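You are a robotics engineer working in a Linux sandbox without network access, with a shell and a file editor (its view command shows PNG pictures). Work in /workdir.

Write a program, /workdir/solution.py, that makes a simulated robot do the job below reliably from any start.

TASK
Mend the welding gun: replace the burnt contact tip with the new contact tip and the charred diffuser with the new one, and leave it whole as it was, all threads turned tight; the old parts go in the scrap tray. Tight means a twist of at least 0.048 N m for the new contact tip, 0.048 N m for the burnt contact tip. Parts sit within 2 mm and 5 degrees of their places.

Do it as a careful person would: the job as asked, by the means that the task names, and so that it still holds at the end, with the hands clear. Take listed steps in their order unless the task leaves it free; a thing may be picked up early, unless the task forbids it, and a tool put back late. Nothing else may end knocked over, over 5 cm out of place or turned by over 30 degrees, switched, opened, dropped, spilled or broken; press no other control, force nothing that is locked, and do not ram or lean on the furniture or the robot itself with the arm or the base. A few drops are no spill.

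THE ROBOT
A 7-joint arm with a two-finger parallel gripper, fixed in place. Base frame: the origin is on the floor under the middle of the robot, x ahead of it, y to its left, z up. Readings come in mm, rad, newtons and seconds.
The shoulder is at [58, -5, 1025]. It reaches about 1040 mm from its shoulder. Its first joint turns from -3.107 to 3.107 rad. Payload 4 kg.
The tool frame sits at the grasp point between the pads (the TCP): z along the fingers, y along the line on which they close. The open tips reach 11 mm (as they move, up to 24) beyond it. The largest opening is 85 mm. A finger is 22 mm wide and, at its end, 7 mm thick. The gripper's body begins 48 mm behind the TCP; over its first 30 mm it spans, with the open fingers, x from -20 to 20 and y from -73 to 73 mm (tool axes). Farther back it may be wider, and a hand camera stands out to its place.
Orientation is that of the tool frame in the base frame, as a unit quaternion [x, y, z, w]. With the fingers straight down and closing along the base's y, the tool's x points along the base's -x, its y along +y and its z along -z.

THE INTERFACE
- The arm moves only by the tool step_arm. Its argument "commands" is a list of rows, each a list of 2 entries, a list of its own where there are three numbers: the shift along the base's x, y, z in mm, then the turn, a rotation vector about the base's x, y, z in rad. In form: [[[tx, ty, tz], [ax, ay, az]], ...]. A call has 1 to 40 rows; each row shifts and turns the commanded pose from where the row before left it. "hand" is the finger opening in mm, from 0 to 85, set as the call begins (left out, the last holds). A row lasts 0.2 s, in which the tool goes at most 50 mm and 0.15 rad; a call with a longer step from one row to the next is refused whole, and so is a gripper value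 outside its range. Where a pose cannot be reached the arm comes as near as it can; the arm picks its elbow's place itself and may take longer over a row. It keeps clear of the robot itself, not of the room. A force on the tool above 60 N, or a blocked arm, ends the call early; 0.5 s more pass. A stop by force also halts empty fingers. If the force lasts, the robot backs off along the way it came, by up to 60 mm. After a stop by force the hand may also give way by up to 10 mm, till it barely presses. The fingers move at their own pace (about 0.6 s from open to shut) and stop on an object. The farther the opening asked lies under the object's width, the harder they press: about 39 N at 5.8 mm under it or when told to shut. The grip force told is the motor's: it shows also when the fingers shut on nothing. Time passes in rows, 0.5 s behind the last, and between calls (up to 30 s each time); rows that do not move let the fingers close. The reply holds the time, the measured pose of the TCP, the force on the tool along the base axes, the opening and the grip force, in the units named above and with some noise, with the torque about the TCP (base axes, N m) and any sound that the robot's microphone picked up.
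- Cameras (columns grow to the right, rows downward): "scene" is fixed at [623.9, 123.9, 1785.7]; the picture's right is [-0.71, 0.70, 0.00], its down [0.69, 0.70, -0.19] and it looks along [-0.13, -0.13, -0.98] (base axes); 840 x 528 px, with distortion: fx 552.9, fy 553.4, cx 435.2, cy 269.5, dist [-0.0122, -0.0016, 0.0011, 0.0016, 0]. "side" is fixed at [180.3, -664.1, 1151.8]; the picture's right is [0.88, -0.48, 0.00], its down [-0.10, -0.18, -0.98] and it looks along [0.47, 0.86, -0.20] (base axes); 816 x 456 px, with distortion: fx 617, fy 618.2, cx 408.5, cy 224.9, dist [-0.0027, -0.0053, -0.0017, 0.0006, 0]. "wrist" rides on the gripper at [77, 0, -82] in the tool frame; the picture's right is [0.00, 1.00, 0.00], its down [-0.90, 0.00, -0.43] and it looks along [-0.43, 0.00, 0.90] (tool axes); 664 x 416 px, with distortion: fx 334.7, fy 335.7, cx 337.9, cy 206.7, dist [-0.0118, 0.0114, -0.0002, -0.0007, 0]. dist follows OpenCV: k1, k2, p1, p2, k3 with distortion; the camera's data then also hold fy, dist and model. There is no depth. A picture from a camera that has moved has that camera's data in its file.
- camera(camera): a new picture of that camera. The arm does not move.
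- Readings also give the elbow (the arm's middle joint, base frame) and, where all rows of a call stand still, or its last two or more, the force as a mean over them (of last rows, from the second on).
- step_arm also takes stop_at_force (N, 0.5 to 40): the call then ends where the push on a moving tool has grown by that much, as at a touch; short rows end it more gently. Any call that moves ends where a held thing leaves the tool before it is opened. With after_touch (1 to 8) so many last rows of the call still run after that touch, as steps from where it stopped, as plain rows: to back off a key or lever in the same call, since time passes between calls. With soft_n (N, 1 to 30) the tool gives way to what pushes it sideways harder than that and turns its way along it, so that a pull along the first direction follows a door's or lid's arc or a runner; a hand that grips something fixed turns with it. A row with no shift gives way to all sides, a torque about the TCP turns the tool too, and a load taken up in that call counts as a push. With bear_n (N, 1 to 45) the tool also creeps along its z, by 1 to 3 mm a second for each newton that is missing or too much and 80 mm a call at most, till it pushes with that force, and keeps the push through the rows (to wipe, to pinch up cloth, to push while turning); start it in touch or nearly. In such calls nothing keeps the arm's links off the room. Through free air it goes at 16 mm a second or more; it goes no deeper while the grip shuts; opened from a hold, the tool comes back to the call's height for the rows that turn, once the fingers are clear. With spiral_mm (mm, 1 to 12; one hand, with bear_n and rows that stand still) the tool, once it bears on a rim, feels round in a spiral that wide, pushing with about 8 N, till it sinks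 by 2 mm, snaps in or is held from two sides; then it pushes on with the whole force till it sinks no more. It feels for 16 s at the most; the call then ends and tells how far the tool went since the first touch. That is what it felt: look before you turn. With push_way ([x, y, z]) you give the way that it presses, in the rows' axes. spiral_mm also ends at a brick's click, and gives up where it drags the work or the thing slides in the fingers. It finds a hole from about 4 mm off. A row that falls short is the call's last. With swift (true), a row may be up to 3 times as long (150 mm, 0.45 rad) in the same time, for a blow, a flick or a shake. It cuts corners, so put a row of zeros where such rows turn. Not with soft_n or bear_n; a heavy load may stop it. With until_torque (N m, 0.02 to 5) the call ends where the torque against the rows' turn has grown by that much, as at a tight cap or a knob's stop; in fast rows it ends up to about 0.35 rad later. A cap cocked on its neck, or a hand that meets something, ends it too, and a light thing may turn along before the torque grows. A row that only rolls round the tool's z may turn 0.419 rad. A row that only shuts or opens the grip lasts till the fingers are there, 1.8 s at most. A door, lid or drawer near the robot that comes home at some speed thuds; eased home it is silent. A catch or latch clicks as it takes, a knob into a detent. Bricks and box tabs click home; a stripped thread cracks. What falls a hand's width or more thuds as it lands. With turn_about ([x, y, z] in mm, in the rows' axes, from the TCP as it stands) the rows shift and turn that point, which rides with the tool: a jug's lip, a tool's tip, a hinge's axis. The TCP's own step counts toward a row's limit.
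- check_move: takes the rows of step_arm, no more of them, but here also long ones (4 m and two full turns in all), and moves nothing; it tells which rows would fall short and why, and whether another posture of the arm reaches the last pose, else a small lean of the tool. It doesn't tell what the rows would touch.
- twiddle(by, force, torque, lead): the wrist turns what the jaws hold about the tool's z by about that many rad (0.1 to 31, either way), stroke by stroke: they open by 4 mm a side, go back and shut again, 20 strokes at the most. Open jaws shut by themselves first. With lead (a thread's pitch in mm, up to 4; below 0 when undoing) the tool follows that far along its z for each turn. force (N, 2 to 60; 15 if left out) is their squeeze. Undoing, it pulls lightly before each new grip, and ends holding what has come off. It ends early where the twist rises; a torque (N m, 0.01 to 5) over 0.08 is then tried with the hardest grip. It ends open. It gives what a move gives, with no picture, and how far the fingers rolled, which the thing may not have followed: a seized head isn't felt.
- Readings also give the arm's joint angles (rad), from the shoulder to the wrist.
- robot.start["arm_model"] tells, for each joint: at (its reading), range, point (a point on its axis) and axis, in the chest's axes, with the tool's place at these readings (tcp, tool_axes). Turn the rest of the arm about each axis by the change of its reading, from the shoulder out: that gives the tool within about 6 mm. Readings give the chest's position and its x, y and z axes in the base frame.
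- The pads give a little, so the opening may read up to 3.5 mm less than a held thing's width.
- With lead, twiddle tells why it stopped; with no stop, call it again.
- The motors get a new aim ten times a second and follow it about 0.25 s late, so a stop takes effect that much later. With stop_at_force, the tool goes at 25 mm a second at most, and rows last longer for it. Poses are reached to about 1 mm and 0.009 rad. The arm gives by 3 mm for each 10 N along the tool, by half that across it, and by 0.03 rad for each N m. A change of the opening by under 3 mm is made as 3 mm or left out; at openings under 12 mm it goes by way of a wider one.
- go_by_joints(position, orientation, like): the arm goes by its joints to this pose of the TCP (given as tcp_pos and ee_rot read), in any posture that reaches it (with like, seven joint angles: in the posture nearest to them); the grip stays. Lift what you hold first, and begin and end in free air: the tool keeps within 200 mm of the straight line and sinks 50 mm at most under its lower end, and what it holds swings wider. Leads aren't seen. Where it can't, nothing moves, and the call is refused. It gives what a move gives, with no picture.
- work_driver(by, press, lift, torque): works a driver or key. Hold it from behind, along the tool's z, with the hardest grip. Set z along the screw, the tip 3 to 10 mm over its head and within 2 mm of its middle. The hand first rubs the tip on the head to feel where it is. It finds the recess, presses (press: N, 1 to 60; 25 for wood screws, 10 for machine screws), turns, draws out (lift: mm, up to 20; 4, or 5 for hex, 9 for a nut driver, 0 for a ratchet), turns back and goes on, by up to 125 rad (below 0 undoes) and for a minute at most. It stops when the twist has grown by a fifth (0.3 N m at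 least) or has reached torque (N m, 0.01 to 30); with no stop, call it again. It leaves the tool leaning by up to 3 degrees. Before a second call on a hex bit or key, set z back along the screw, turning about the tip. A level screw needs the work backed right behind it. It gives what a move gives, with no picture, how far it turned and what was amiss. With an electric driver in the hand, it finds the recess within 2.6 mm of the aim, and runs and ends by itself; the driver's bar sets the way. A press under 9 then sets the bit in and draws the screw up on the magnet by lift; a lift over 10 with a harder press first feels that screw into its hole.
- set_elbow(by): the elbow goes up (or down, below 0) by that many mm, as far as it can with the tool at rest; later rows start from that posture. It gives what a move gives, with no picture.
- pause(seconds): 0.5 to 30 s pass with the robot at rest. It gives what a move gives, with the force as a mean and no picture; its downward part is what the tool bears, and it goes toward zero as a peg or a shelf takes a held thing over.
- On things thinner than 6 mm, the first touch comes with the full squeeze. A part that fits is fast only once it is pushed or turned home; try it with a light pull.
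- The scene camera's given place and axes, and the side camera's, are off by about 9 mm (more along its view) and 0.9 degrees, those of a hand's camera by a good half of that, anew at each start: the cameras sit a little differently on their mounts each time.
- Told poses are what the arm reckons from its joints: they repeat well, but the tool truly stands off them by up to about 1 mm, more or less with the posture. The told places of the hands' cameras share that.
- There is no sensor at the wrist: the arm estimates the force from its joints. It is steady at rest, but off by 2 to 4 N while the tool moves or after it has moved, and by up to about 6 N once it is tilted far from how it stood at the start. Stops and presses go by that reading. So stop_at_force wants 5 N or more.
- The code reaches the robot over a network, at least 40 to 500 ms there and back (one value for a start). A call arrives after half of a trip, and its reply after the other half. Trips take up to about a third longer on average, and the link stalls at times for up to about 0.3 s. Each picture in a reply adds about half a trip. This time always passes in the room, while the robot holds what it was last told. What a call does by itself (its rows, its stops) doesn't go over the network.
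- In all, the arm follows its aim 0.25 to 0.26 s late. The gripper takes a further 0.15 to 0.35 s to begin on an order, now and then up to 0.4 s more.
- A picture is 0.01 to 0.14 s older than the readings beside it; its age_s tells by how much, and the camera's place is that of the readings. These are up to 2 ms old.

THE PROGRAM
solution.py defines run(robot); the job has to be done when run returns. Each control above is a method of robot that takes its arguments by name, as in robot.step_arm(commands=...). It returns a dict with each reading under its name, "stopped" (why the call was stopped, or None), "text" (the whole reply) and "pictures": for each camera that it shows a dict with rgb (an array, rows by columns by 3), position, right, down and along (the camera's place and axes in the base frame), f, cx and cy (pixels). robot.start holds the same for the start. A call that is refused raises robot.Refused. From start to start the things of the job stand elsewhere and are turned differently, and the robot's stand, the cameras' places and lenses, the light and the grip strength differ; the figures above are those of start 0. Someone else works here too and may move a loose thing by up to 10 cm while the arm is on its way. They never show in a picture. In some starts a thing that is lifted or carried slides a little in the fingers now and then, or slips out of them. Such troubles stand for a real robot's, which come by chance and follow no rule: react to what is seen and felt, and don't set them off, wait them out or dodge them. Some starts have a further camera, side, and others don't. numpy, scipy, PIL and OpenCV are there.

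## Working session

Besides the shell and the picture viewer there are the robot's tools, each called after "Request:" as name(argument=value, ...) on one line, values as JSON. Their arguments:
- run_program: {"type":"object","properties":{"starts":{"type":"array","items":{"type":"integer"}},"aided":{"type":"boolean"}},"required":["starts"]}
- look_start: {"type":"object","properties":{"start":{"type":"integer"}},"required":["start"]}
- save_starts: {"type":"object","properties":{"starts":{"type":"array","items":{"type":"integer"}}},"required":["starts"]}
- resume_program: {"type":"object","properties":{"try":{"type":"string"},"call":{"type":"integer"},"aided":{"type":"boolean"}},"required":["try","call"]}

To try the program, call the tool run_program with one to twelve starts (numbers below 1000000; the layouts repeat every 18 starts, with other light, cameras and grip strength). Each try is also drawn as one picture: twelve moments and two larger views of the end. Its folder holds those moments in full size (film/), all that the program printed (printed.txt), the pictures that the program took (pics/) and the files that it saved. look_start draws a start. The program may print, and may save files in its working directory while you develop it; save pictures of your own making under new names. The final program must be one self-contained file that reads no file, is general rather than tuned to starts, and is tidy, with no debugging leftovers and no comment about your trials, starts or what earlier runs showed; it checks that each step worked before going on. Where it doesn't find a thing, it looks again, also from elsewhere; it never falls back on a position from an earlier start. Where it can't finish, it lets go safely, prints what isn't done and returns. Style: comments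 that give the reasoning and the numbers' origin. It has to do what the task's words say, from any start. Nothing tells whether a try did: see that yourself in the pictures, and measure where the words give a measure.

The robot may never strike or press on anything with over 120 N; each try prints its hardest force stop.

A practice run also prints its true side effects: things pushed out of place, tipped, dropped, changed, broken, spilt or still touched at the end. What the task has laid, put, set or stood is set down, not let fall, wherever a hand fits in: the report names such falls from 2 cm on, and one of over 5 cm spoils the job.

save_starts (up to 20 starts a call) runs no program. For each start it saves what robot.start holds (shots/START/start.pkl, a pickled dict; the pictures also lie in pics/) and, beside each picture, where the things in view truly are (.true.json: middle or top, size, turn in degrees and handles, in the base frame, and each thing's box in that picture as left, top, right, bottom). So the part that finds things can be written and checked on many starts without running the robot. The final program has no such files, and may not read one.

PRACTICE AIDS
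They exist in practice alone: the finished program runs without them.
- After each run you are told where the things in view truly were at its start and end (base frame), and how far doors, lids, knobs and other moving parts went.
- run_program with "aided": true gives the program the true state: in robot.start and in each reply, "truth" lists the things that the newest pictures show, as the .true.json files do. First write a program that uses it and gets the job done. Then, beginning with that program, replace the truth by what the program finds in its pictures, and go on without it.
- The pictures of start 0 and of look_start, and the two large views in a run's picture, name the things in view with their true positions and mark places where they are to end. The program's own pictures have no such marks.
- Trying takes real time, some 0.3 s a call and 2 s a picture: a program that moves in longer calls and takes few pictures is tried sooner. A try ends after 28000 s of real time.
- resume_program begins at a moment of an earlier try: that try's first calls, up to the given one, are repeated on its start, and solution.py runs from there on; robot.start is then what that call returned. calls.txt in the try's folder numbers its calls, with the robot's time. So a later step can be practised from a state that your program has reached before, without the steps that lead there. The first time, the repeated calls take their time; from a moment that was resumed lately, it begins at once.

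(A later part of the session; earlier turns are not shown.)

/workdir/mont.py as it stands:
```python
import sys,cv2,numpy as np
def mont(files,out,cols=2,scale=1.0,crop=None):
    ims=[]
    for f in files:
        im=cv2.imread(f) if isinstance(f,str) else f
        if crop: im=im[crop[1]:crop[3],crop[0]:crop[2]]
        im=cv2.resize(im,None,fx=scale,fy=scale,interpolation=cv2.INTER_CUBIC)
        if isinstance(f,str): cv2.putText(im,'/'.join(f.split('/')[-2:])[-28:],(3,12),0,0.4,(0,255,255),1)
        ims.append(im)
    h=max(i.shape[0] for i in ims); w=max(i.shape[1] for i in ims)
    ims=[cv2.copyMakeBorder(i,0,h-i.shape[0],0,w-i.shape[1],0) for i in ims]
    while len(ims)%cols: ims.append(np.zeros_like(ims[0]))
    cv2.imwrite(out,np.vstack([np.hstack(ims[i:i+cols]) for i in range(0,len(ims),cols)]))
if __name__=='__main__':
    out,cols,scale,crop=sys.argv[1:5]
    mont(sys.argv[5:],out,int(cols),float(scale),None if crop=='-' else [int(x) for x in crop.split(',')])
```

```bash
cd /workdir && sed -n 1,480p p3.py
```

```text
# -------------------------------------------------------------------- the arm

STILL = [[0, 0, 0], [0, 0, 0]]
WIDE = 85


class Slip(Exception):
    """The part is not in the fingers, or not where it was seen: it has to be found anew."""


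@dataclass
class Stance:
    """A pose of the tool, with its fingers closing level.

    The camera is on the side opposite to yaw. Pitch leans the fingers away from the
    camera's side, so -90 is a level hand with the camera on top. Yaw is not wrapped:
    the last joint can't turn round and round.
    """
    position: np.ndarray
    yaw: float
    pitch: float = 0.0

    def tool(self):
        ahead = heading(self.yaw)
        cos, sin, _ = heading(self.pitch)
        return np.column_stack([-cos * ahead - sin * UP, heading(self.yaw + 90), sin * ahead - cos * UP])

    @classmethod
    def putting(cls, in_tool, at, yaw, pitch):
        """The stance that brings a point of the tool frame to a point of the room."""
        return cls(at - cls(at, yaw, pitch).tool @ in_tool, yaw, pitch)

    def raised(self, by):
        return Stance(self.position + by * UP, self.yaw, self.pitch)

    def place(self, points):
        return self.position + points @ self.tool.T

    def in_room(self, held):
        return Pose(self.place(held.middle), self.tool @ held.axis)

    def in_hand(self, pose):
        """A part's pose in the tool frame once the pads have centred it between them."""
        flat = np.array([1, 0, 1])
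        return Pose((pose.middle - self.position) @ self.tool * flat, unit(pose.axis @ self.tool * flat))


def lean(held):
    """How far a held part's head is turned from the wrist toward the camera's side.

    Pitching the tool by as much the other way stands the part upright.
    """
    return math.degrees(math.atan2(held.axis[0], -held.axis[2]))


def wrap(angle):
    return (angle + 180) % 360 - 180


def line(corners):
    """Stances along these corners, near enough together for a row each (150 mm a second)."""
    way = [corners[0]]
    for a, b in zip(corners, corners[1:]):
        shift, yaw, pitch = b.position - a.position, b.yaw - a.yaw, b.pitch - a.pitch
        count = max(math.ceil(max(np.linalg.norm(shift) / 30, math.hypot(yaw, pitch) / 7)), 1)
        way += [Stance(a.position + t * shift, a.yaw + t * yaw, a.pitch + t * pitch)
                for t in np.arange(1, count + 1) / count]
    return way


class Arm:
    """The robot's calls, with the newest readings and what the fingers hold."""

    def __init__(self, robot):
        self.robot, self.reading = robot, robot.start
        self.shoulder = np.array(robot.start["chest position"]) + [60, 0, 0]
        self.part = self.held = None     # the part in the fingers, its pose in the tool frame
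        self.meant_yaw = 0.0

    @property
    def position(self):
        return np.array(self.reading["tcp_pos"], float)

    @property
    def tool(self):
        return Rotation.from_quat(self.reading["ee_rot"]).as_matrix()

    @property
    def opening(self):
        return self.reading["gripper_width"]

    @property
    def stance(self):
        tool = self.tool
        yaw = bearing(tool[:, 1]) - 90
        pitch = math.degrees(math.atan2(tool[:, 2] @ heading(yaw), -tool[2, 2]))
        # With the fingers about straight down, the last joint tells the whole turns.
        wound = self.middle_yaw(self.position) + math.degrees(self.reading["joint angles"][6])
        near = wound if abs(pitch) < 10 else self.meant_yaw
        return Stance(self.position, near + wrap(yaw - near), pitch)

    @property
    def flipped(self):
        """Whether the forearm has rolled over, so that the wrist bends the other way."""
        joints = self.reading["joint angles"]
        return abs(joints[4]) > math.pi / 2 and joints[5] < 0

    def middle_yaw(self, position):
        """The yaw at which the last joint is in the middle of its range."""
        return bearing(position - self.shoulder) + 180

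    def reaches(self, stance):
        """The wrist, 310 mm behind the TCP, gets 735 mm from the shoulder at the most."""
        return 300 < np.linalg.norm(stance.position - 310 * stance.tool[:, 2] - self.shoulder) < 728

    def call(self, control, **arguments):
        self.reading = getattr(self.robot, control)(**arguments)
        if self.part and ("left the tool" in self.reading["text"] or self.opening < self.part.radius):
            self.part = self.held = None
            raise Slip
        return self.reading

    def rows(self, way):
        """Rows from the measured pose on, so that no error of an earlier move is kept."""
        rows, position, tool = [], self.position, self.tool
        for stance in way:
            turn = Rotation.from_matrix(stance.tool @ tool.T).as_rotvec()
            rows.append([(stance.position - position).tolist(), turn.tolist()])
            position, tool = stance.position, stance.tool
        return rows

    def can_follow(self, way):
        if not all(map(self.reaches, way)):
            return False
        coarse = way[::-1][::len(way) // 40 + 1][::-1]
        return "fall short" not in self.robot.check_move(commands=self.rows(coarse))["text"]

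    def follow(self, way):
        """Go along stances through free air. A call turns less than half a turn."""
        for first in range(0, len(way), 24):
            stretch = way[first:first + 24]
            self.meant_yaw = stretch[len(stretch) // 2].yaw
            self.call("step_arm", commands=self.rows(stretch) + [STILL])
            self.meant_yaw = stretch[-1].yaw
            if np.linalg.norm(self.position - stretch[-1].position) > 15:
                raise Trouble(f"the arm was held up on its way ({self.reading['stopped']})")

    def settle(self, stance):
        """Go the last bit to a stance; the joints stick by up to 1 mm, so it may take some nudges."""
        for _ in range(4):
            turn = Rotation.from_matrix(stance.tool @ self.tool.T).magnitude()
            if np.abs(stance.position - self.position).max() < 0.45 and turn < 0.008:
                break
            self.follow(line([self.stance, stance])[1:])

    def shift(self, by, step=8, **options):
        """A straight move, with no correction that might push sideways."""
        count = min(math.ceil(np.linalg.norm(by) / step) or 1, 39)
        self.call("step_arm", commands=[[(by / count).tolist(), [0, 0, 0]]] * count + [STILL], **options)

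    def feel_down(self, height, way=UP):
        """Lower the TCP along a line to that height or to a touch; 7 N is over the reading's drift."""
        self.shift((height - self.position[2]) * way / way[2], step=4, stop_at_force=7)

    def bear_down(self, force, **options):
        return self.call("step_arm", commands=[STILL] * 8, bear_n=force, push_way=[0, 0, -1], **options)

    def twist(self, force):
        """Twist to and fro by 0.6 rad while pulling up with that force, or pushing down if below 0.

        This turns most of a push fit's friction sideways. Far out the shoulder lifts only
        19 N and the pads hold some 30 N, and the nozzle's fit may take more than either.
        """
        roomy = math.copysign(0.12, self.middle_yaw(self.position) - self.stance.yaw)
        rows = [[[0, 0, 0], [0, 0, turn]] for turn in [roomy] * 5 + [-roomy] * 5 + [0]]
        return self.call("step_arm", commands=rows, bear_n=abs(force), push_way=[0, 0, math.copysign(1, force)])

    def go_by_joints(self, stance):
        """Go to a stance in the plain posture: elbow up, neither upper arm nor forearm rolled."""
        swing, roll = bearing(stance.position - self.shoulder), stance.yaw - self.middle_yaw(stance.position)
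        self.call("go_by_joints", position=stance.position.tolist(),
                  orientation=Rotation.from_matrix(stance.tool).as_quat().tolist(),
                  like=[math.radians(swing), 0.3, 0, 1.4, 0, 1.5 + math.radians(stance.pitch), math.radians(roll)])
        self.meant_yaw = stance.yaw

    def set_hand(self, opening):
        self.call("step_arm", commands=[STILL] * 2, hand=opening)

    def grip(self, part, pose):
        self.set_hand(0)
        if abs(self.opening - 2 * part.radius) > 3.5:
            raise Slip
        self.part, self.held = part, self.stance.in_hand(pose)

    def release(self):
        """Let go and say where the part was left."""
        part, pose = self.part, self.stance.in_room(self.held)
        self.part = self.held = None
        self.set_hand(finger_gap(part))
        return pose

    def view(self):
        picture = self.robot.camera(camera="wrist")["pictures"]["wrist"]
        return View(picture, self.position, self.tool, self.opening)


def finger_gap(part):
    """The opening to go over a part: 7 mm to spare on either side."""
    return 2 * part.radius + 14


# ------------------------------------------------------------------- planning

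# The rest of the hand as (x, y, z) ranges in the tool frame, measured in side views:
# links, knuckles, palm, plug, camera, camera housing, wrist.
BODY_BOXES = (((-18, 18), (-55, 55), (-50, -28)), ((-20, 20), (-73, 73), (-100, -48)),
              ((-37, 37), (-37, 37), (-170, -100)), ((-53, -30), (-17, 17), (-118, -83)),
              ((37, 98), (-17, 17), (-118, -80)), ((33, 78), (-45, 45), (-167, -137)),
              ((-46, 46), (-46, 46), (-360, -170)))


PITCHES = (0, -12, 12, -24, 24, -35, 35, -45, 45)     # beyond these the camera meets the bench


def box_points(box, spacing):
    """Points all over the faces of a box."""
    ticks = [np.linspace(low, high, math.ceil((high - low) / spacing) + 1) for low, high in box]
    points = np.array(list(itertools.product(*ticks)))
    return points[np.isclose(points[:, :, None], box).any((1, 2))]


@functools.cache
def hand_points(*openings):
    """The hand's surface in the tool frame, with its fingers at each of these openings."""
    fingers = [box_points(box, 8) for opening in openings for box in finger_boxes(opening)]
    return np.concatenate(fingers + [box_points(box, 16) for box in BODY_BOXES])


def part_points(part, held):
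    r = part.radius
    across, side, height = box_points(((-r, r), (-r, r), (0, part.length)), 8).T[:, :, None]
    return held.at(part, height) + across * np.cross(held.axis, [0, 1, 0]) + side * [0, 1, 0]


def widened(heights, margin):
    return maximum_filter(heights, 2 * round(margin / CELL) + 1)


def sunk(points, heights):
    """How far the worst of these points lies under the heights."""
    return (heights[cells(points)] - points[:, 2]).max()


class Room:
    """Judges how closely points come to what stands on the bench."""

    def __init__(self, heights):
        self.maps = [(widened(heights, margin), cost) for margin, cost in ((0, 25), (2, 8), (6, 2), (12, 0))]

    def cost(self, points):
        cost = math.inf
        for heights, price in self.maps:
            if sunk(points, heights) > -1:
                break
            cost = price
        return cost


class Passage:
    """Judges grips that the hand comes to along its own axis, which may lead under the gun's neck."""

    def __init__(self, bench, part, pose):
        self.part, self.pose = part, pose
        self.low = Room(bench.heights(part, torch=False, neck=False))
        self.high = Room(bench.heights(part, torch=not bench.on_gun(pose)))
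        self.ceiling = bench.level + 52      # the neck's underside is 65 mm up

    def cost(self, grip, hand):
        points = grip.place(hand)
        return max(self.low.cost(points), self.high.cost(points[points[:, 2] > self.ceiling]),
                   self.high.cost(poised(self.part, self.pose, grip).place(hand)))


def ranked(options):
    """The stances of (cost, stance) pairs, cheapest first, one for each way of turning the tool."""
    best = {}
    for cost, stance in sorted(options, key=lambda option: option[0]):
        if cost < math.inf:
            best.setdefault((round(stance.yaw), round(stance.pitch)), stance)
    return list(best.values())


class Planner:
    """Chooses stances and ways that keep the hand, and what it holds, off everything else."""

    def __init__(self, arm, bench):
        self.arm, self.bench = arm, bench

    def yaws(self, position, angles=range(0, 360, 15)):
        """These angles as yaws within the last joint's range, each with a small cost for the turn."""
        middle, now = self.arm.middle_yaw(position), self.arm.stance.yaw
        yaws = [middle + wrap(angle - middle) for angle in angles]
        return [(yaw, abs(yaw - now) / 200 + max(abs(yaw - middle) - 130, 0) / 10)
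                for yaw in yaws if abs(yaw - middle) < 172]

    def clear_heights(self, without=None):
        """What the hand stays over in travel: 16 mm covers the corners that the lagging arm cuts."""
        return widened(self.bench.heights(without), 16) + 16

    def go(self, stances, before=lambda stance: stance, opening=None):
        """Travel to the place `before` the first of these stances that can be reached, and return it."""
        arm = self.arm
        points = hand_points(round(arm.opening), opening or round(arm.opening))
        if arm.part:
            points = np.concatenate([points, part_points(arm.part, arm.held)])
        start, heights = arm.stance, self.clear_heights(arm.part)
        for stance in stances[:12]:
            goal = before(stance)
            # Far out the arm can't rise much, so it may have to draw in to turn the hand.
            routes = [[start, goal], [start, self.drawn_in(start), self.drawn_in(goal), goal]]
            # A steeply leaning hand that turned could pass in line with the forearm and flip it.
            if max(abs(start.pitch), abs(goal.pitch)) > 40 and abs(goal.yaw - start.yaw) > 20:
                del routes[0]
            for corners in routes:
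                way = self.over(corners, points, heights)
                if arm.can_follow(way + [stance]):
                    if opening and opening < arm.opening - 3:     # it travels with the narrower hand
                        arm.set_hand(opening)
                    arm.follow(way)
                    if opening and opening > arm.opening + 3:
                        arm.set_hand(opening)
                    return stance
        return None

    def drawn_in(self, stance):
        """The stance with the hand upright and no more than 520 mm out from the shoulder."""
        out = (stance.position - self.arm.shoulder) * [1, 1, 0]
        return Stance(stance.position - unit(out) * max(np.linalg.norm(out) - 520, 0), stance.yaw)

    @staticmethod
    def over(corners, points, heights):
        """The way along the corners, lifted in one arch that is no higher than it has to be."""
        straight = line(corners)
        low = np.array([stance.position[2] for stance in straight])
        high = low + maximum_filter([max(sunk(s.place(points), heights), 0.0) for s in straight], 3)
        arch = np.minimum(np.maximum.accumulate(high), np.maximum.accumulate(high[::-1])[::-1])
        lifted = [stance.raised(by) for stance, by in zip(straight, arch - low)]
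        # A corner that comes twice is a row of rest, which keeps the ends of the way upright.
        return line([corners[0], lifted[0], *lifted, lifted[-1], corners[-1]])[1:]

    def lookouts(self, point, distance, unlike=None):
        """Stances with a free view of a point, and 30 degrees from the view `unlike`, if given."""
        arm = self.arm
        points = hand_points(round(arm.opening) if arm.part else WIDE)
        heights, clear, options = self.bench.heights(arm.part), self.clear_heights(arm.part), []
        for (yaw, cost), pitch, back in itertools.product(self.yaws(point, range(0, 360, 30)),
                                                          (0, -25, 25), (0, 25, 50, 100, 150)):
            stance = Stance.putting([0, 0, distance + back], point, yaw, pitch)
            sight = unit(stance.place(View.LENS_AT) - point)
            if unlike is not None and sight @ unit(unlike.eye - point) > math.cos(math.radians(30)):
                continue
            hidden = sunk(point + np.arange(45, 150, 5)[:, None] * sight, heights) > 0
            if arm.reaches(stance.raised(20)) and sunk(stance.place(points), clear) <= 0:
                options.append((cost + back / 10 + abs(pitch) / 4 + 30 * hidden, stance))
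        return ranked(options)

    def grips(self, part, pose, for_gun):
        """Stances to take a part. With for_gun, those from which it can go right on come first."""
        on_gun, passage = self.bench.on_gun(pose), Passage(self.bench, part, pose)
        points, tip = hand_points(finger_gap(part), 2 * part.radius), fingertip(2 * part.radius)
        hold = pose.at(part, part.hold)
        # The fingertips stay 1.7 mm over what the part rests on.
        spare = hold[2] - pose.middle[2] + (part.length / 2 if pose.standing else part.radius) - 1.7
        angles = range(0, 360, 15) if pose.standing else bearing(pose.axis) + np.array([0, 180])
        pitches = [0] if on_gun else PITCHES
        options = []
        for (yaw, turn_cost), pitch, across, deepest in itertools.product(
                self.yaws(hold, angles), pitches, [0] if on_gun else [0, -4, 4, -8, 8], (8, 0)):
            cos, sin, _ = heading(pitch)
            depth = min(deepest, (spare - 11 * abs(sin) + across * sin) / cos)
            stance = Stance.putting([across, 0, tip - depth], hold, yaw, pitch)
            held = stance.in_hand(pose)
            cost = turn_cost + abs(pitch) / 6 + abs(across) / 2 + self.hold_cost(part, held, for_gun)
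            if cost < math.inf and self.arm.reaches(poised(part, pose, stance)):
                options.append((cost + passage.cost(stance, points), stance))
        return ranked(options)

    def end_grips(self, part, pose, gap):
        """Stances to take a lying part by its ends, with the fingertips 1.7 mm over what it lies on."""
        passage, points = Passage(self.bench, part, pose), hand_points(gap, part.length)
        yaws, options = self.yaws(pose.middle, bearing(pose.axis) + np.array([90, 270])), []
        for (yaw, cost), pitch, across in itertools.product(yaws, PITCHES, (0, -4, 4, -8, 8)):
            cos, sin, _ = heading(pitch)
            depth = (part.radius - 1.7 - 11 * abs(sin) + across * sin) / cos
            stance = Stance.putting([across, 0, fingertip(part.length) - depth], pose.middle, yaw, pitch)
            if depth > 0:
                options.append((cost + abs(pitch) / 6 - depth + passage.cost(stance, points), stance))
        return ranked(options)

    def end_rests(self, part, pose, grip, gap):
        """Stances that lay a part in the open, as it lay when it was taken by its ends."""
        room, spot = Room(self.bench.heights(without=part)), self.bench.free_spot(part) + part.radius * UP
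        rests = [(cost, Stance.putting((pose.middle - grip.position) @ grip.tool, spot, yaw, grip.pitch))
                 for yaw, cost in self.yaws(spot)]
        points = hand_points(gap, part.length)
        return ranked((cost + room.cost(rest.place(points)), rest) for cost, rest in rests)

    @staticmethod
    def hold_cost(part, held, for_gun):
        """Low where the pads cover much of the part's full width, and can put it on the gun."""
        tip = fingertip(2 * part.radius)
        full = [height for height, radius in part.profile if radius == part.radius]
        x, _, z = held.at(part, np.arange(full[0], full[-1], 0.5)[:, None]).T
        covered = 0.5 * ((np.abs(x) < 11) & (z < tip - 1) & (z > tip - 37)).sum()
        if covered < 5:
            return math.inf
        # A part that is pinched by the very ends of the pads is easily pushed out of them.
        cost = max(18 - covered, 0) + 3 * max(4 - (tip - held.at(part, part.hold)[2]), 0)
        if for_gun and not ready_for_gun(part, held):
            # It will have to be laid down first, which takes a hand within 50 degrees of upright.
            cost += 60 if abs(lean(held)) < 140 else math.inf
        return cost

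    def on_seat(self):
        """Stances that hold the part upright on its seat."""
        arm, seat = self.arm, self.bench.seat(self.arm.part)
        room = Room(self.bench.heights(without=arm.part, torch=False))
        points, options = hand_points(finger_gap(arm.part)), []
        for yaw, cost in self.yaws(seat.middle):
            stance = Stance.putting(arm.held.middle, seat.middle, yaw, -lean(arm.held))
            # A level hand comes from the side: pointing straight out, the wrist would flip over.
            strain = 10 * abs(stance.tool[:, 2] @ unit((seat.middle - arm.shoulder) * [1, 1, 0]) - 0.2)
            options.append((cost + strain + 3 * room.cost(stance.place(points)), stance))
        return ranked(options)

    def at_rest(self, spot, for_gun):
        """Stances that rest the held part on a spot; with for_gun, so that a better grip can follow."""
        arm, part = self.arm, self.arm.part
        room, points = Room(self.bench.heights(without=part)), hand_points(finger_gap(part), 2 * part.radius)
        options = []
        for (yaw, cost), tilt in itertools.product(self.yaws(spot), (0, 90, -90, 180)):
            pitch = wrap(tilt - lean(arm.held))
            middle = spot + UP * (part.radius if tilt % 180 else part.length / 2)
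            stance = Stance.putting(arm.held.middle, middle, yaw, pitch)
            # Where the fingers would touch first, the part is let down the last few mm.
            drop = max(spot[2] + 1.5 - stance.place(points)[:, 2].min(), 0)
            axis = stance.tool @ arm.held.axis
            awkward = axis[2] < -0.7 or axis @ unit(arm.shoulder - spot) > 0.7
            if abs(pitch) < 55 and drop < 12:
                cost += abs(pitch) / 6 + 3 * drop + room.cost(stance.raised(drop).place(points))
                options.append((cost + 100 * (for_gun and awkward), stance.raised(drop)))
        return ranked(options)


def ready_for_gun(part, held):
    """Whether a hand that holds the part so can put it on: not from below, nor by its foot."""
    corners = np.array([[x, 0, fingertip(2 * part.radius)] for x in (-11, 11)])
    return -40 < lean(held) < 105 and ((corners - held.at(part, 0)) @ held.axis).min() > part.bare_foot


def hover(part, pose, stance):
    """How far over a grip the fingertips are 20 mm clear of the part's top."""
    top = pose.middle[2] + (part.length / 2 if pose.standing else part.radius)
    return top + 20 - stance.place(hand_points(finger_gap(part)))[:, 2].min()


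def poised(part, pose, grip):
    """Where the hand waits on its own axis before a grip; leaning, it is also clear of the gun's neck."""
    cos, sin, _ = heading(grip.pitch)
    back = hover(part, pose, grip) / cos + 25 * abs(sin)
    return Stance(grip.position - back * grip.tool[:, 2], grip.yaw, grip.pitch)


# -------------------------------------------------------------------- the job

def stances(*rows):
    return [Stance(np.array([x, y, 1090.0]), yaw, pitch) for x, y, yaw, pitch in rows]
```

```bash
cd /workdir && sed -n 480,960p p3.py
```

```text
    return [Stance(np.array([x, y, 1090.0]), yaw, pitch) for x, y, yaw, pitch in rows]


# Two tours high over the bench, on which every part of it is seen from several sides.
TOURS = (stances((500, -120, 90, -20), (500, 100, 90, 0), (560, -60, 180, -20),
                 (540, 240, 180, -30), (480, 330, 270, -20), (500, 100, 270, 0)),
         stances((380, -330, 60, -15), (600, -200, 130, -30), (400, -40, 180, -10), (620, 60, 180, -40),
                 (400, 250, 200, -10), (560, 380, 240, -30), (380, 440, 300, -15)))
MIDDLE = np.array([500.0, 100, 1090])
TRIES = 8


class Job:
    def __init__(self, robot):
        self.arm = Arm(robot)
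        self.bench = self.planner = self.calibration = None

    # ---- looking

    def look(self):
        return self.arm.view().develop(*self.calibration)

    def tour(self, stops):
        """Raw views from the stops of a tour, beginning at its nearer end."""
        arm, views = self.arm, []
        for stop in stops if arm.stance.yaw < 180 else stops[::-1]:
            if self.planner:
                self.planner.go([stop], opening=WIDE)
            else:
                arm.follow(line([arm.stance, stop])[1:])
            views.append(arm.view())
        return views

    def look_over(self, stops):
        views = [view.develop(*self.calibration) for view in self.tour(stops)]
        self.bench.update(views)
        self.bench.find_tray(views)
        return views

    def look_close(self, point, count=2):
        """Views of a point from different sides."""
        views = []
        for _ in range(count):
            if self.planner.go(self.planner.lookouts(point, 60, views[-1] if views else None), opening=WIDE):
                views.append(self.look())
        return views

    def unfold(self):
        """Bring the arm into its plain posture, elbow up and wrist untwisted, if it is not."""
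        arm, joints = self.arm, self.arm.reading["joint angles"]
        with contextlib.suppress(arm.robot.Refused):     # then it works on as it is
            if arm.flipped:
                # The forearm can roll back only with the hand in line with it, or the tool swings wide.
                start, ahead = arm.stance, np.array([600.0, 0, 1150])
                yaw = 360 * round((start.yaw - math.degrees(joints[6])) / 360)
                arm.follow(line([start, Stance(start.position, yaw), Stance(ahead, yaw, 54)])[1:])
                arm.go_by_joints(Stance(ahead, 180, -54))
                arm.follow(line([arm.stance, Stance(MIDDLE, 180)])[1:])
            elif abs(joints[2]) > 0.9 or abs(joints[4]) > 0.9:
                arm.go_by_joints(Stance(MIDDLE, 90 if arm.stance.yaw < 180 else 270))

    def stand_back(self):
        """Take the hand high over the middle of the bench, and the arm into its plain posture."""
        yaw = self.arm.stance.yaw
        self.planner.go([Stance(MIDDLE, yaw + turn) for turn in (0, -60, 60)])
        self.unfold()

    def survey(self):
        """Calibrate the camera, then find the gun and measure it closely."""
        self.arm.set_hand(WIDE)
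        self.unfold()
        views, trouble = [], None
        for stops in TOURS:
            views += self.tour(stops)
            try:
                error, colour, level = calibrate(views)
                self.calibration = error, colour
                self.find_gun(views, level)
                break
            except Trouble as amiss:
                trouble = amiss
        else:
            raise trouble
        self.bench.find_tray(views)
        for part in (NEW_TIP, NEW_DIFFUSER):
            for pose in self.bench.search(part, views)[:1]:
                self.bench.parts[part] = pose

    def find_gun(self, views, level):
        bench = Bench(views, level)
        nozzles = [refine(NOZZLE, rough, views, span=21, rises=(-3, 0, 3))
                   for rough in rough_poses(NOZZLE, views, level + NOZZLE.seat, bench.top, lying=False)]
        nozzle = max(nozzles, key=lambda pose: pose.score, default=None)
        if nozzle is None or nozzle.score < 0.2:
            raise Trouble("the gun can't be found")
        bench.find_gun(nozzle.middle)
        self.bench, self.planner = bench, Planner(self.arm, bench)
        close = self.look_close(nozzle.middle + 20 * UP, count=3)
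        nozzle = refine(NOZZLE, nozzle, close, rises=np.arange(-4.5, 5, 1.5))
        if nozzle.score < NOZZLE.sure:
            raise Trouble("the gun's nozzle can't be made out")
        # The seated nozzle gives the bench's level better than the far views do.
        bench.level = nozzle.at(NOZZLE, 0)[2] - NOZZLE.seat
        bench.find_gun(nozzle.middle)
        bench.parts.update({part: bench.seat(part) for part in (NOZZLE, OLD_TIP, OLD_DIFFUSER)})

    def inspect(self, part, rough, again=True):
        """The part's pose from close views of where it is thought to be, or None."""
        bench = self.bench
        bench.parts[part] = rough
        views = self.look_close(rough.middle)
        if not views:
            return None
        bench.update(views)
        if bench.on_gun(rough):
            poses = [refine(part, bench.seat(part), views, span=1.5, rises=np.arange(-3, part.travel + 3, 1.5))]
        else:
            poses = bench.search(part, views, near=rough.middle)
        if not poses or poses[0].score < part.sure:
            return None
        if bench.on_gun(rough) or np.linalg.norm(poses[0].middle[:2] - rough.middle[:2]) < 35:
            return poses[0]
        # Farther off only one of the views shows it, and one alone is easily deceived.
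        return self.inspect(part, poses[0], again=False) if again else None

    def guesses(self, part):
        """Where to look for a part: where it was last, then wherever the tours show its like."""
        if part in self.bench.parts:
            yield self.bench.parts[part]
        for stops in TOURS:
            self.bench.parts.pop(part, None)
            tried = []
            for pose in self.bench.search(part, self.look_over(stops)):
                if len(tried) < 3 and pose.score > 0.15 and all(
                        np.linalg.norm(pose.middle - other) > 50 for other in tried):
                    tried.append(pose.middle)
                    yield pose

    def locate(self, part):
        if self.arm.flipped or abs(self.arm.stance.pitch) > 60:     # a level hand leaves the arm twisted
            self.stand_back()
        for rough in self.guesses(part):
            pose = self.inspect(part, rough)
            if pose:
                self.bench.parts[part] = pose
                return pose
        self.bench.parts.pop(part, None)
        raise Trouble(f"the {part.name} can't be found")

    def locate_tray(self):
        """Look for the tray where it was, then all over: it may have been moved."""
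        bench = self.bench
        if bench.tray and self.planner.go(self.planner.lookouts(bench.tray[0], 170)):
            if bench.find_tray([self.look()]):
                return
        for stops in TOURS:
            if bench.find_tray(self.look_over(stops)):
                return
        raise Trouble("the scrap tray can't be found")

    # ---- handling

    def go_round(self, part, pose, for_gun=False):
        """Bring the open fingers down round a part; returns its pose as last seen."""
        arm, on_gun = self.arm, self.bench.on_gun(pose)
        if on_gun:      # the gun's axis is known better than one part shows it
            pose = Pose(np.r_[self.bench.gun[0][:2], pose.middle[2]], UP)
        grip = self.planner.go(self.planner.grips(part, pose, for_gun),
                               functools.partial(poised, part, pose), finger_gap(part))
        if not grip:
            self.pull_clear(part, pose)
            raise Slip
        if not on_gun:
            # A last look from right over it shows whether it has rolled or been moved since.
            seen = refine(part, pose, [self.look()], span=3)
            if seen.score < 0.8 * part.sure:
                raise Slip
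            turn = 0 if pose.standing else wrap(bearing(seen.axis) - bearing(pose.axis))
            grip = Stance.putting(grip.in_hand(pose).middle, seen.middle, grip.yaw + turn, grip.pitch)
            pose = seen
        self.reach_in(poised(part, pose, grip), grip)
        return pose

    def reach_in(self, start, grip):
        """Feel along the hand's axis to a grip, and back out if something is in the way."""
        arm = self.arm
        arm.settle(start)
        for _ in range(2):      # the force's drift alone doesn't stop it twice
            arm.feel_down(grip.position[2], way=grip.tool[:, 2])
            if arm.position[2] < grip.position[2] + 3:
                return arm.settle(grip)
        arm.shift(start.position - arm.position)
        raise Slip

    def pull_clear(self, part, pose):
        """Take a part that lies close along something by its two ends, and lay it in the open."""
        arm, planner, gap = self.arm, self.planner, min(part.length + 14, WIDE)
        before = functools.partial(poised, part, pose)
        grip = not pose.standing and planner.go(planner.end_grips(part, pose, gap), before, gap)
        if not grip:
            raise Trouble(f"the hand can't get at the {part.name}")
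        self.reach_in(before(grip), grip)
        arm.set_hand(0)
        arm.shift(before(grip).position - grip.position)
        rest = arm.opening > part.length / 2 and planner.go(planner.end_rests(part, pose, grip, gap),
                                                            lambda stance: stance.raised(20))
        if rest:
            arm.feel_down(rest.position[2])
        else:
            self.reach_in(before(grip), grip)
        arm.set_hand(gap)
        arm.shift(before(grip).position - grip.position)

    def take(self, part, pose, for_gun=False):
        """Grip a part and draw it clear of the gun or of what it rests on."""
        arm, on_gun = self.arm, self.bench.on_gun(pose)
        arm.grip(part, self.go_round(part, pose, for_gun))
        if not on_gun:
            return arm.shift(poised(part, pose, arm.stance).position - arm.position)
        clear = arm.position[2] + part.travel + 12
        if part is NOZZLE:
            self.twist_off()
        elif part in (OLD_TIP, NEW_TIP):
            self.unscrew()
        arm.shift((clear - arm.position[2]) * UP)
        if arm.position[2] < clear - 4:
            raise Slip

    def twist_off(self):
        """Work the nozzle off its push fit."""
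        free = self.arm.position[2] + NOZZLE.started
        for force in (16, 16, 16, 22, 28, 35):
            if self.arm.twist(force)["tcp_pos"][2] > free:
                return
        raise Slip

    def unscrew(self):
        """The thread is four turns long; a call does two and a half."""
        arm = self.arm
        part, held, arm.part = arm.part, arm.held, None     # the fingers open between strokes
        for _ in range(4):
            if "come off" in arm.call("twiddle", by=-31, force=60, lead=-THREAD_PITCH)["text"]:
                return arm.grip(part, arm.stance.in_room(held))
        raise Slip

    def carry(self, choices, lift):
        """Carry the held part to `lift` over one of the stances that choices() gives.

        There the hand is turned and shifted by as much as the part has slid in the
        fingers. Returns the stance that is left to go down to, or None.
        """
        arm = self.arm
        for _ in range(3):
            if arm.flipped:
                self.stand_back()
            stance = self.planner.go(choices(), lambda stance: stance.raised(lift))
            if not stance:
                return None
            before, seen = arm.held, fit_in_hand(arm.part, arm.held, self.look())
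            if seen.score > arm.part.sure / 2:
                arm.held = seen
            turn = wrap(lean(before) - lean(arm.held))
            if abs(turn) < 8:
                stance = Stance.putting(arm.held.middle, stance.place(before.middle), stance.yaw, stance.pitch + turn)
                arm.settle(stance.raised(lift))
                return stance
        return None

    def let_go(self):
        """Open the fingers and draw them up clear of the part."""
        arm, part = self.arm, self.arm.part
        pose = self.bench.parts[part] = arm.release()
        arm.shift(hover(part, pose, arm.stance) * UP)

    def put_down(self, spot, for_gun=False):
        """Lower the held part on to a spot until it touches, and let go."""
        arm = self.arm
        stance = self.carry(lambda: self.planner.at_rest(spot, for_gun), lift=20)
        if not stance:
            raise Trouble(f"the {arm.part.name} can't be put down")
        for _ in range(2):
            arm.feel_down(stance.position[2] - 8)
            if arm.position[2] < stance.position[2] + 5:
                break
        self.let_go()

    def park(self):
        self.put_down(self.bench.free_spot(self.arm.part), for_gun=True)

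    def put_in_tray(self):
        """Each old part has its own half of the tray, so that neither is set on the other."""
        self.locate_tray()
        middle, angle = self.bench.tray
        others = [pose.middle for part, pose in self.bench.parts.items()
                  if part != self.arm.part and self.bench.in_tray(pose)]
        spots = [middle + side * heading(angle) + TRAY_FLOOR * UP for side in (-28, 28)]
        self.put_down(max(spots, key=lambda spot: min((np.linalg.norm(spot - other) for other in others),
                                                      default=-np.linalg.norm(spot - self.arm.position))))

    def put_on(self):
        """Set the held part on the gun. If the grip won't do for that, it is laid down instead."""
        arm, part = self.arm, self.arm.part
        for _ in range(3):
            lift = part.travel + 16
            stance = ready_for_gun(part, arm.held) and self.carry(self.planner.on_seat, lift)
            if not stance:
                break
            if self.feel_in(stance) if part is NEW_TIP else self.feel_on(part, stance):
                return self.let_go()
            arm.shift((stance.position[2] + lift - arm.position[2]) * UP)
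        self.park()

    def feel_on(self, part, seated):
        """Lower a part toward the stance in which it is seated, feeling round where it is caught."""
        arm = self.arm
        for attempt in range(3):
            arm.feel_down(seated.position[2] - 4)
            if arm.position[2] < seated.position[2] + part.started:
                arm.bear_down(12 if part is NOZZLE else 5)
                return True
            arm.bear_down(8, spiral_mm=4 + attempt)
        return False

    def feel_in(self, seated):
        """Stand the tip in the mouth of its bore, which it enters by only 3 mm.

        That is too little to tell by height alone, so it has to be caught from the sides
        as well. No stop by force here: a level hand misreads it and then gives way sideways.
        """
        arm = self.arm
        arm.settle(seated.raised(NEW_TIP.travel + 3))
        felt = arm.bear_down(8, spiral_mm=4)
        caught = "it sank" in felt["text"] or np.hypot(*felt["the tool went since the first touch"][:2]) < 1.5
        return caught and arm.position[2] < seated.position[2] + NEW_TIP.started

    def screw_tight(self, pose):
        """Turn the tip down until a fresh grip gets it no further.

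        0.12 N m is two and a half times what counts as tight; the thread bears over 0.2.
        """
        arm = self.arm
        self.go_round(NEW_TIP, pose)
        tight = False
        for _ in range(5):
            reply = arm.call("twiddle", by=31, force=30, torque=0.12, lead=THREAD_PITCH)
            tight = "rose to the torque" in reply["text"] and abs(reply["fingers rolled"]) < 0.5
            if tight:
                break
        arm.set_hand(finger_gap(NEW_TIP))
        arm.shift(45 * UP)
        return tight

    def press_home(self, pose):
        """Twist the nozzle down until its catch snaps, and once more for the last millimetre."""
        arm, snapped = self.arm, False
        arm.grip(NOZZLE, self.go_round(NOZZLE, pose))
        start = arm.position[2]
        for force in (14, 17, 20, 24, 28):
            snapped = "snap" in arm.twist(-force)["text"]
            if snapped:
                arm.twist(-force)
                break
        # One that doesn't move under the hardest push was home before.
        home = snapped or start - arm.position[2] < 1.5
        self.let_go()
        return home

    # ---- the steps

    def lost(self, part):
        """After a slip, note where to look first and let whatever fell come to rest."""
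        arm, bench = self.arm, self.bench
        fingers = arm.stance.place(np.array([0, 0, 20]))
        if bench.on_gun(Pose(fingers, UP)):
            bench.parts[part] = bench.seat(part)
        else:
            bench.parts[part] = Pose(np.r_[fingers[:2], bench.level + part.length / 2], UP)
        arm.set_hand(finger_gap(part))
        arm.call("pause", seconds=2)

    def remove(self, part, put, is_there):
        """Take a part off the gun and put it away, until a look shows that it is there."""
        pose = self.bench.parts.get(part)
        if not (pose and self.bench.on_gun(pose)):
            pose = self.locate(part)
        for _ in range(TRIES):
            if is_there(pose):
                return
            try:
                self.take(part, pose)
                put()
            except Slip:
                self.lost(part)
            pose = self.locate(part)
        raise Trouble(f"the {part.name} can't be put away")

    def install(self, part, fasten=None):
        """Put a part on the gun and fasten it, until a look shows that it is home."""
        fast, fastenings = not fasten, 0
        for _ in range(TRIES + 2):
            pose = self.locate(part)
            gap = pose.middle[2] - self.bench.seat(part).middle[2] if self.bench.on_gun(pose) else math.inf
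            if fast and gap < part.home:
                return
            try:
                if fasten and gap < part.started + 2 and fastenings < 2:
                    fastenings += 1
                    fast = fasten(pose)
                else:
                    fast, fastenings = not fasten, 0
                    self.take(part, pose, for_gun=True)
                    self.put_on()
            except Slip:
                self.lost(part)
        raise Trouble(f"the {part.name} won't go home")

    def in_tray(self, pose):
        if not self.bench.tray:
            self.locate_tray()
        return self.bench.in_tray(pose)

    def scrap(self, part):
        self.remove(part, self.put_in_tray, self.in_tray)

    def take_out(self, part):
        """Scrap a part. If it goes astray on the way, the mending needn't wait: the last step sees to it."""
        try:
            self.scrap(part)
        except Trouble:
            if self.arm.part or self.inspect(part, self.bench.seat(part)):
                raise
            del self.bench.parts[part]

    def steps(self):
        return [("find the gun", self.survey),
                ("take off the nozzle",
                 lambda: self.remove(NOZZLE, self.park, lambda pose: not self.bench.on_gun(pose))),
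                ("scrap the burnt tip", lambda: self.take_out(OLD_TIP)),
                ("scrap the charred diffuser", lambda: self.take_out(OLD_DIFFUSER)),
                ("put on the new diffuser", lambda: self.install(NEW_DIFFUSER)),
                ("screw in the new tip", lambda: self.install(NEW_TIP, self.screw_tight)),
                ("press the nozzle home", lambda: self.install(NOZZLE, self.press_home)),
                ("see that the old parts are in the tray",
                 lambda: [self.scrap(part) for part in (OLD_TIP, OLD_DIFFUSER)])]

    def withdraw(self):
        """Set down whatever is still held, and take the hand up and away from the work."""
        arm = self.arm
        if arm.part:
            try:
                self.park()
            except Trouble:
                arm.feel_down(arm.position[2] - 150)
                self.let_go()
            except Slip:
                pass
        if self.planner:
            self.stand_back()


def run(robot):
    job = Job(robot)
    steps = job.steps()
    for number, (_, step) in enumerate(steps):
        try:
            step()
        except (Trouble, robot.Refused) as trouble:
            print(f"Stopped: {trouble}. Not done: " + "; ".join(name for name, _ in steps[number:]) + ".")
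            break
    else:
        print("The gun is mended and the old parts are in the scrap tray.")
    try:
        job.withdraw()
    except (Trouble, Slip, robot.Refused) as trouble:
        print(f"The hand could not be drawn back: {trouble}.")
```

```bash
cd /workdir && cat dev.py xd.py mk.sh ed.py rv.py
```

```text
# ======================= development harness (not part of the final program)
import pickle, time, traceback
np.set_printoptions(precision=1, suppress=True, linewidth=200)
REC = []; T = {}; _run = run; _LOG = open('log.txt', 'w'); NOTE = []
def log(*a):
    print(*a, file=_LOG, flush=True)
def _extra(rep):
    skip=('stops so far','t:','tcp_pos','ee_rot','force:','torque:','gripper_width','grip_force','joint angles','elbow','chest','joints allow','mean force')
    return ' | '.join(l for l in rep['text'].split('\n') if not l.startswith(skip))
class Spy:
    def __init__(s, r): s.r = r; s.start = r.start; s.Refused = r.Refused; s.n = 0; s.t = 0; s.low = 1e9
    def __getattr__(s, name):
        def f(**kw):
            rep = getattr(s.r, name)(**kw); s.n += 1
            for t in rep.get('truth', []):
                if 'centre' in t: T[t['name']] = t
            if name == 'camera':
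                s.pic = rep['pictures']['wrist']; s.truth = rep.get('truth')
            elif name == 'check_move':
                if 'fall short' in rep['text']: log('      check:', rep['text'][:150])
            else:
                s.t = rep['t']; e = _extra(rep); s.low = min(s.low, rep['elbow'][2])
                if e or name != 'step_arm' or 'bear_n' in kw:
                    log('   #%d %.0fs %s' % (s.n, s.t, name), {k: v for k, v in kw.items() if k not in ('commands', 'push_way', 'like', 'orientation')}, rep['tcp_pos'], 'F', rep['force'], 'w', rep['gripper_width'], e.replace('the force on the tool changed by as much as was asked; the commanded pose now lies on the row\'s line, as far along as the tool got','touch').replace('; the commanded pose is now the measured one','')[:260])
            return rep
        return f
def _err(part, pose):
    t = T.get(part.name)
    return '' if t is None else ' err %s tilt %s' % (pose.middle - t['centre'], t['tilt'])
def _wrap(owner, name, after=None, before=None):
    f = owner[name] if isinstance(owner, dict) else getattr(owner, name)
    def g(*a, **k):
        if before: before(*a, **k)
        r = f(*a, **k)
        if after: after(r, *a, **k)
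        return r
    if isinstance(owner, dict): owner[name] = g
    else: setattr(owner, name, g)
def _view(v, arm):
    v.n = len(REC); p = dict(SPY.pic); p['rgb'] = cv2.imencode('.png', p['rgb'])[1]
    REC.append(dict(pic=p, tcp=v.tcp, tool=v.tool, opening=v.opening, truth=SPY.truth, call=SPY.n, part=arm.part and arm.part.name, held=arm.held and (arm.held.middle, arm.held.axis)))
LOG = []
_wrap(Arm, 'view', _view)
def _search(r, b, part, views, near=None):
    log('   search', part.name, [v.n for v in views], [(p.middle.round().tolist(), 'S%d' % p.axis[2] if p.standing else 'L%.0f' % bearing(p.axis), round(p.score, 2)) for p in r[:3]].__repr__().replace('np.float64',''), 'holes %.2f/%.2f' % (hole_depth(part, r[0], views), hole_depth(part, Pose(r[0].middle, -r[0].axis), views)) if r and part.holes else '')
    LOG.append(('search', part.name, [v.n for v in views], near, b.level, b.gun, b.tray, [(p.middle, p.axis, p.score) for p in r]))
_wrap(Bench, 'search', _search)
def _refine(r, part, rough, views, span=4.5, rises=(0,), turns=0):
    if span in (1.5, 3, 4.5):
        log('   refine', part.name, [v.n for v in views], r.middle, 'd', r.middle - rough.middle, '%.2f' % r.score, _err(part, r))
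        LOG.append(('refine', part.name, [v.n for v in views], (rough.middle, rough.axis), span, rises, (r.middle, r.axis, r.score)))
_wrap(globals(), 'refine', _refine)
def _hand(r, part, exp, v):
    log('   in hand', part.name, v.n, 'exp', exp.middle, '%.1f' % lean(exp), 'got', r.middle, '%.1f %.2f' % (lean(r), r.score), 'true', (T[part.name]['centre'] - v.tcp) @ v.tool if part.name in T else '', T.get(part.name, {}).get('tilt', ''))
    LOG.append(('hand', part.name, v.n, (exp.middle, exp.axis), (r.middle, r.axis, r.score)))
_wrap(globals(), 'fit_in_hand', _hand)
_wrap(Job, 'inspect', lambda r, j, part, rough, **k: log('  inspect', part.name, '->', r and (r.middle, '%.2f' % r.score, _err(part, r))))
_wrap(Arm, 'grip', lambda r, a, part, pose: log('  grip', part.name, a.position, 'yaw %.0f pitch %.0f w %.1f f %.0f' % (a.stance.yaw, a.stance.pitch, a.opening, a.reading['grip_force']), a.held.middle, '%.0f' % lean(a.held)))
_wrap(Job, 'carry', lambda r, j, *a, **k: log('  carry ->', r and (r.position, round(r.yaw), round(r.pitch)), np.round(j.arm.reading['joint angles'], 1)))
for _n in ('survey', 'take', 'park', 'put_in_tray', 'put_on', 'screw_tight', 'press_home', 'lost', 'pull_clear', 'remove', 'install', 'withdraw', 'look_over'):
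    _wrap(Job, _n, before=lambda j, *a, _n=_n, **k: log('%s #%d %.0fs' % (_n.upper() if _n in ('lost','look_over') else _n, SPY.n, SPY.t), *[x.name for x in a if isinstance(x, Part)]))
_init = Job.__init__
def _jinit(s, r):
    global JOB
    _init(s, r); JOB = s
Job.__init__ = _jinit
def run(robot):
    global SPY
    SPY = Spy(robot); t0 = time.process_time()
    try:
        _run(SPY)
    finally:
        b = JOB.bench
        pickle.dump(dict(rec=REC, log=LOG, cal=JOB.calibration, bench=b and (b.level, b.gun, b.tray)), open('rec.pkl', 'wb'))
        t = open('log.txt').read()
        print('cpu %.0f elbow %.0f' % (time.process_time() - t0, SPY.low), {k: t.count(k) for k in ('LOST', 'LOOK_OVER', 'left the tool', '-> None', 'check:', 'take #', 'snap', 'thud', 'crack', 'blocked') if t.count(k)})

# practice only: let parts fall out of the fingers on their way, to exercise the recovery
import random
_follow = Arm.follow; _go = Planner.go; ARMED = {}; RNG = random.Random(); P_DROP = 0.7; IN_GO = [False]
def _goo(s, *a, **k):
    IN_GO[0] = True
    try: return _go(s, *a, **k)
    finally: IN_GO[0] = False
Planner.go = _goo
def _drop(arm, way):
    if not ARMED:
        RNG.seed(int(SPY.start['pictures']['wrist']['rgb'].astype(int).sum()))
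        for p in (NOZZLE, OLD_TIP, OLD_DIFFUSER, NEW_TIP, NEW_DIFFUSER): ARMED[p] = RNG.random() < P_DROP
    part = arm.part
    if part and IN_GO[0] and ARMED[part] and len(way) > 6 and (part is not NOZZLE or RNG.random() < .6):
        ARMED[part] = False
        k = RNG.randrange(3, len(way) - 1)
        _follow(arm, way[:k]); arm.part = arm.held = None
        log('  DROPPED', part.name, arm.position)
        arm.call('step_arm', commands=[STILL] * 2 + arm.rows(way[k:k + 1]), hand=finger_gap(part) + 6)
        raise Slip
    _follow(arm, way)
Arm.follow = _drop
cat p1.py p2.py p3.py > full.py
cat full.py dev.py $1 > solution.py
def sub(f,pairs):
    s=open(f).read()
    for a,b in pairs:
        assert s.count(a)==1,(f,a,s.count(a))
        s=s.replace(a,b)
    open(f,'w').write(s)
from full import *
import pickle,time,os,glob
from mont import mont
from tv import draw
np.set_printoptions(precision=2,suppress=True,linewidth=200)
PARTS={p.name:p for p in (NEW_TIP,OLD_TIP,NEW_DIFFUSER,OLD_DIFFUSER,NOZZLE)}
def loadrec(d):
    R=pickle.load(open(d+'/rec.pkl','rb')); V=[]
    for i,r in enumerate(R['rec']):
        p=dict(r['pic']); p['rgb']=cv2.imdecode(p['rgb'],1)
        v=View(p,r['tcp'],r['tool'],r['opening']).develop(*R['cal']); v.rgb=p['rgb']; v.n=i; v.r=r
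        v.T={t['name']:t for t in (r['truth'] or []) if 'centre' in t}
        V.append(v)
    return R,V
class FakeArm(Arm):
    def __init__(s,v,yaw=180):
        s.shoulder=np.array([60,0,1024.8]); s.part=s.held=None; s.meant_yaw=yaw
        s.reading={'tcp_pos':v.tcp,'ee_rot':Rotation.from_matrix(v.tool).as_quat(),'gripper_width':v.opening,'joint angles':[0]*7}
def hmap(b,part,c,half=90,k=4,extra=None):
    h=b.heights(without=part)-b.level; i,j=cells(np.array(c)); n=half//2
    im=cv2.applyColorMap((np.sqrt(h.clip(0,200)/200)*255).astype(np.uint8),cv2.COLORMAP_TURBO)
    im=cv2.resize(im[max(i-n,0):i+n,max(j-n,0):j+n][::-1,::-1],None,fx=k,fy=k,interpolation=cv2.INTER_NEAREST); return im
```

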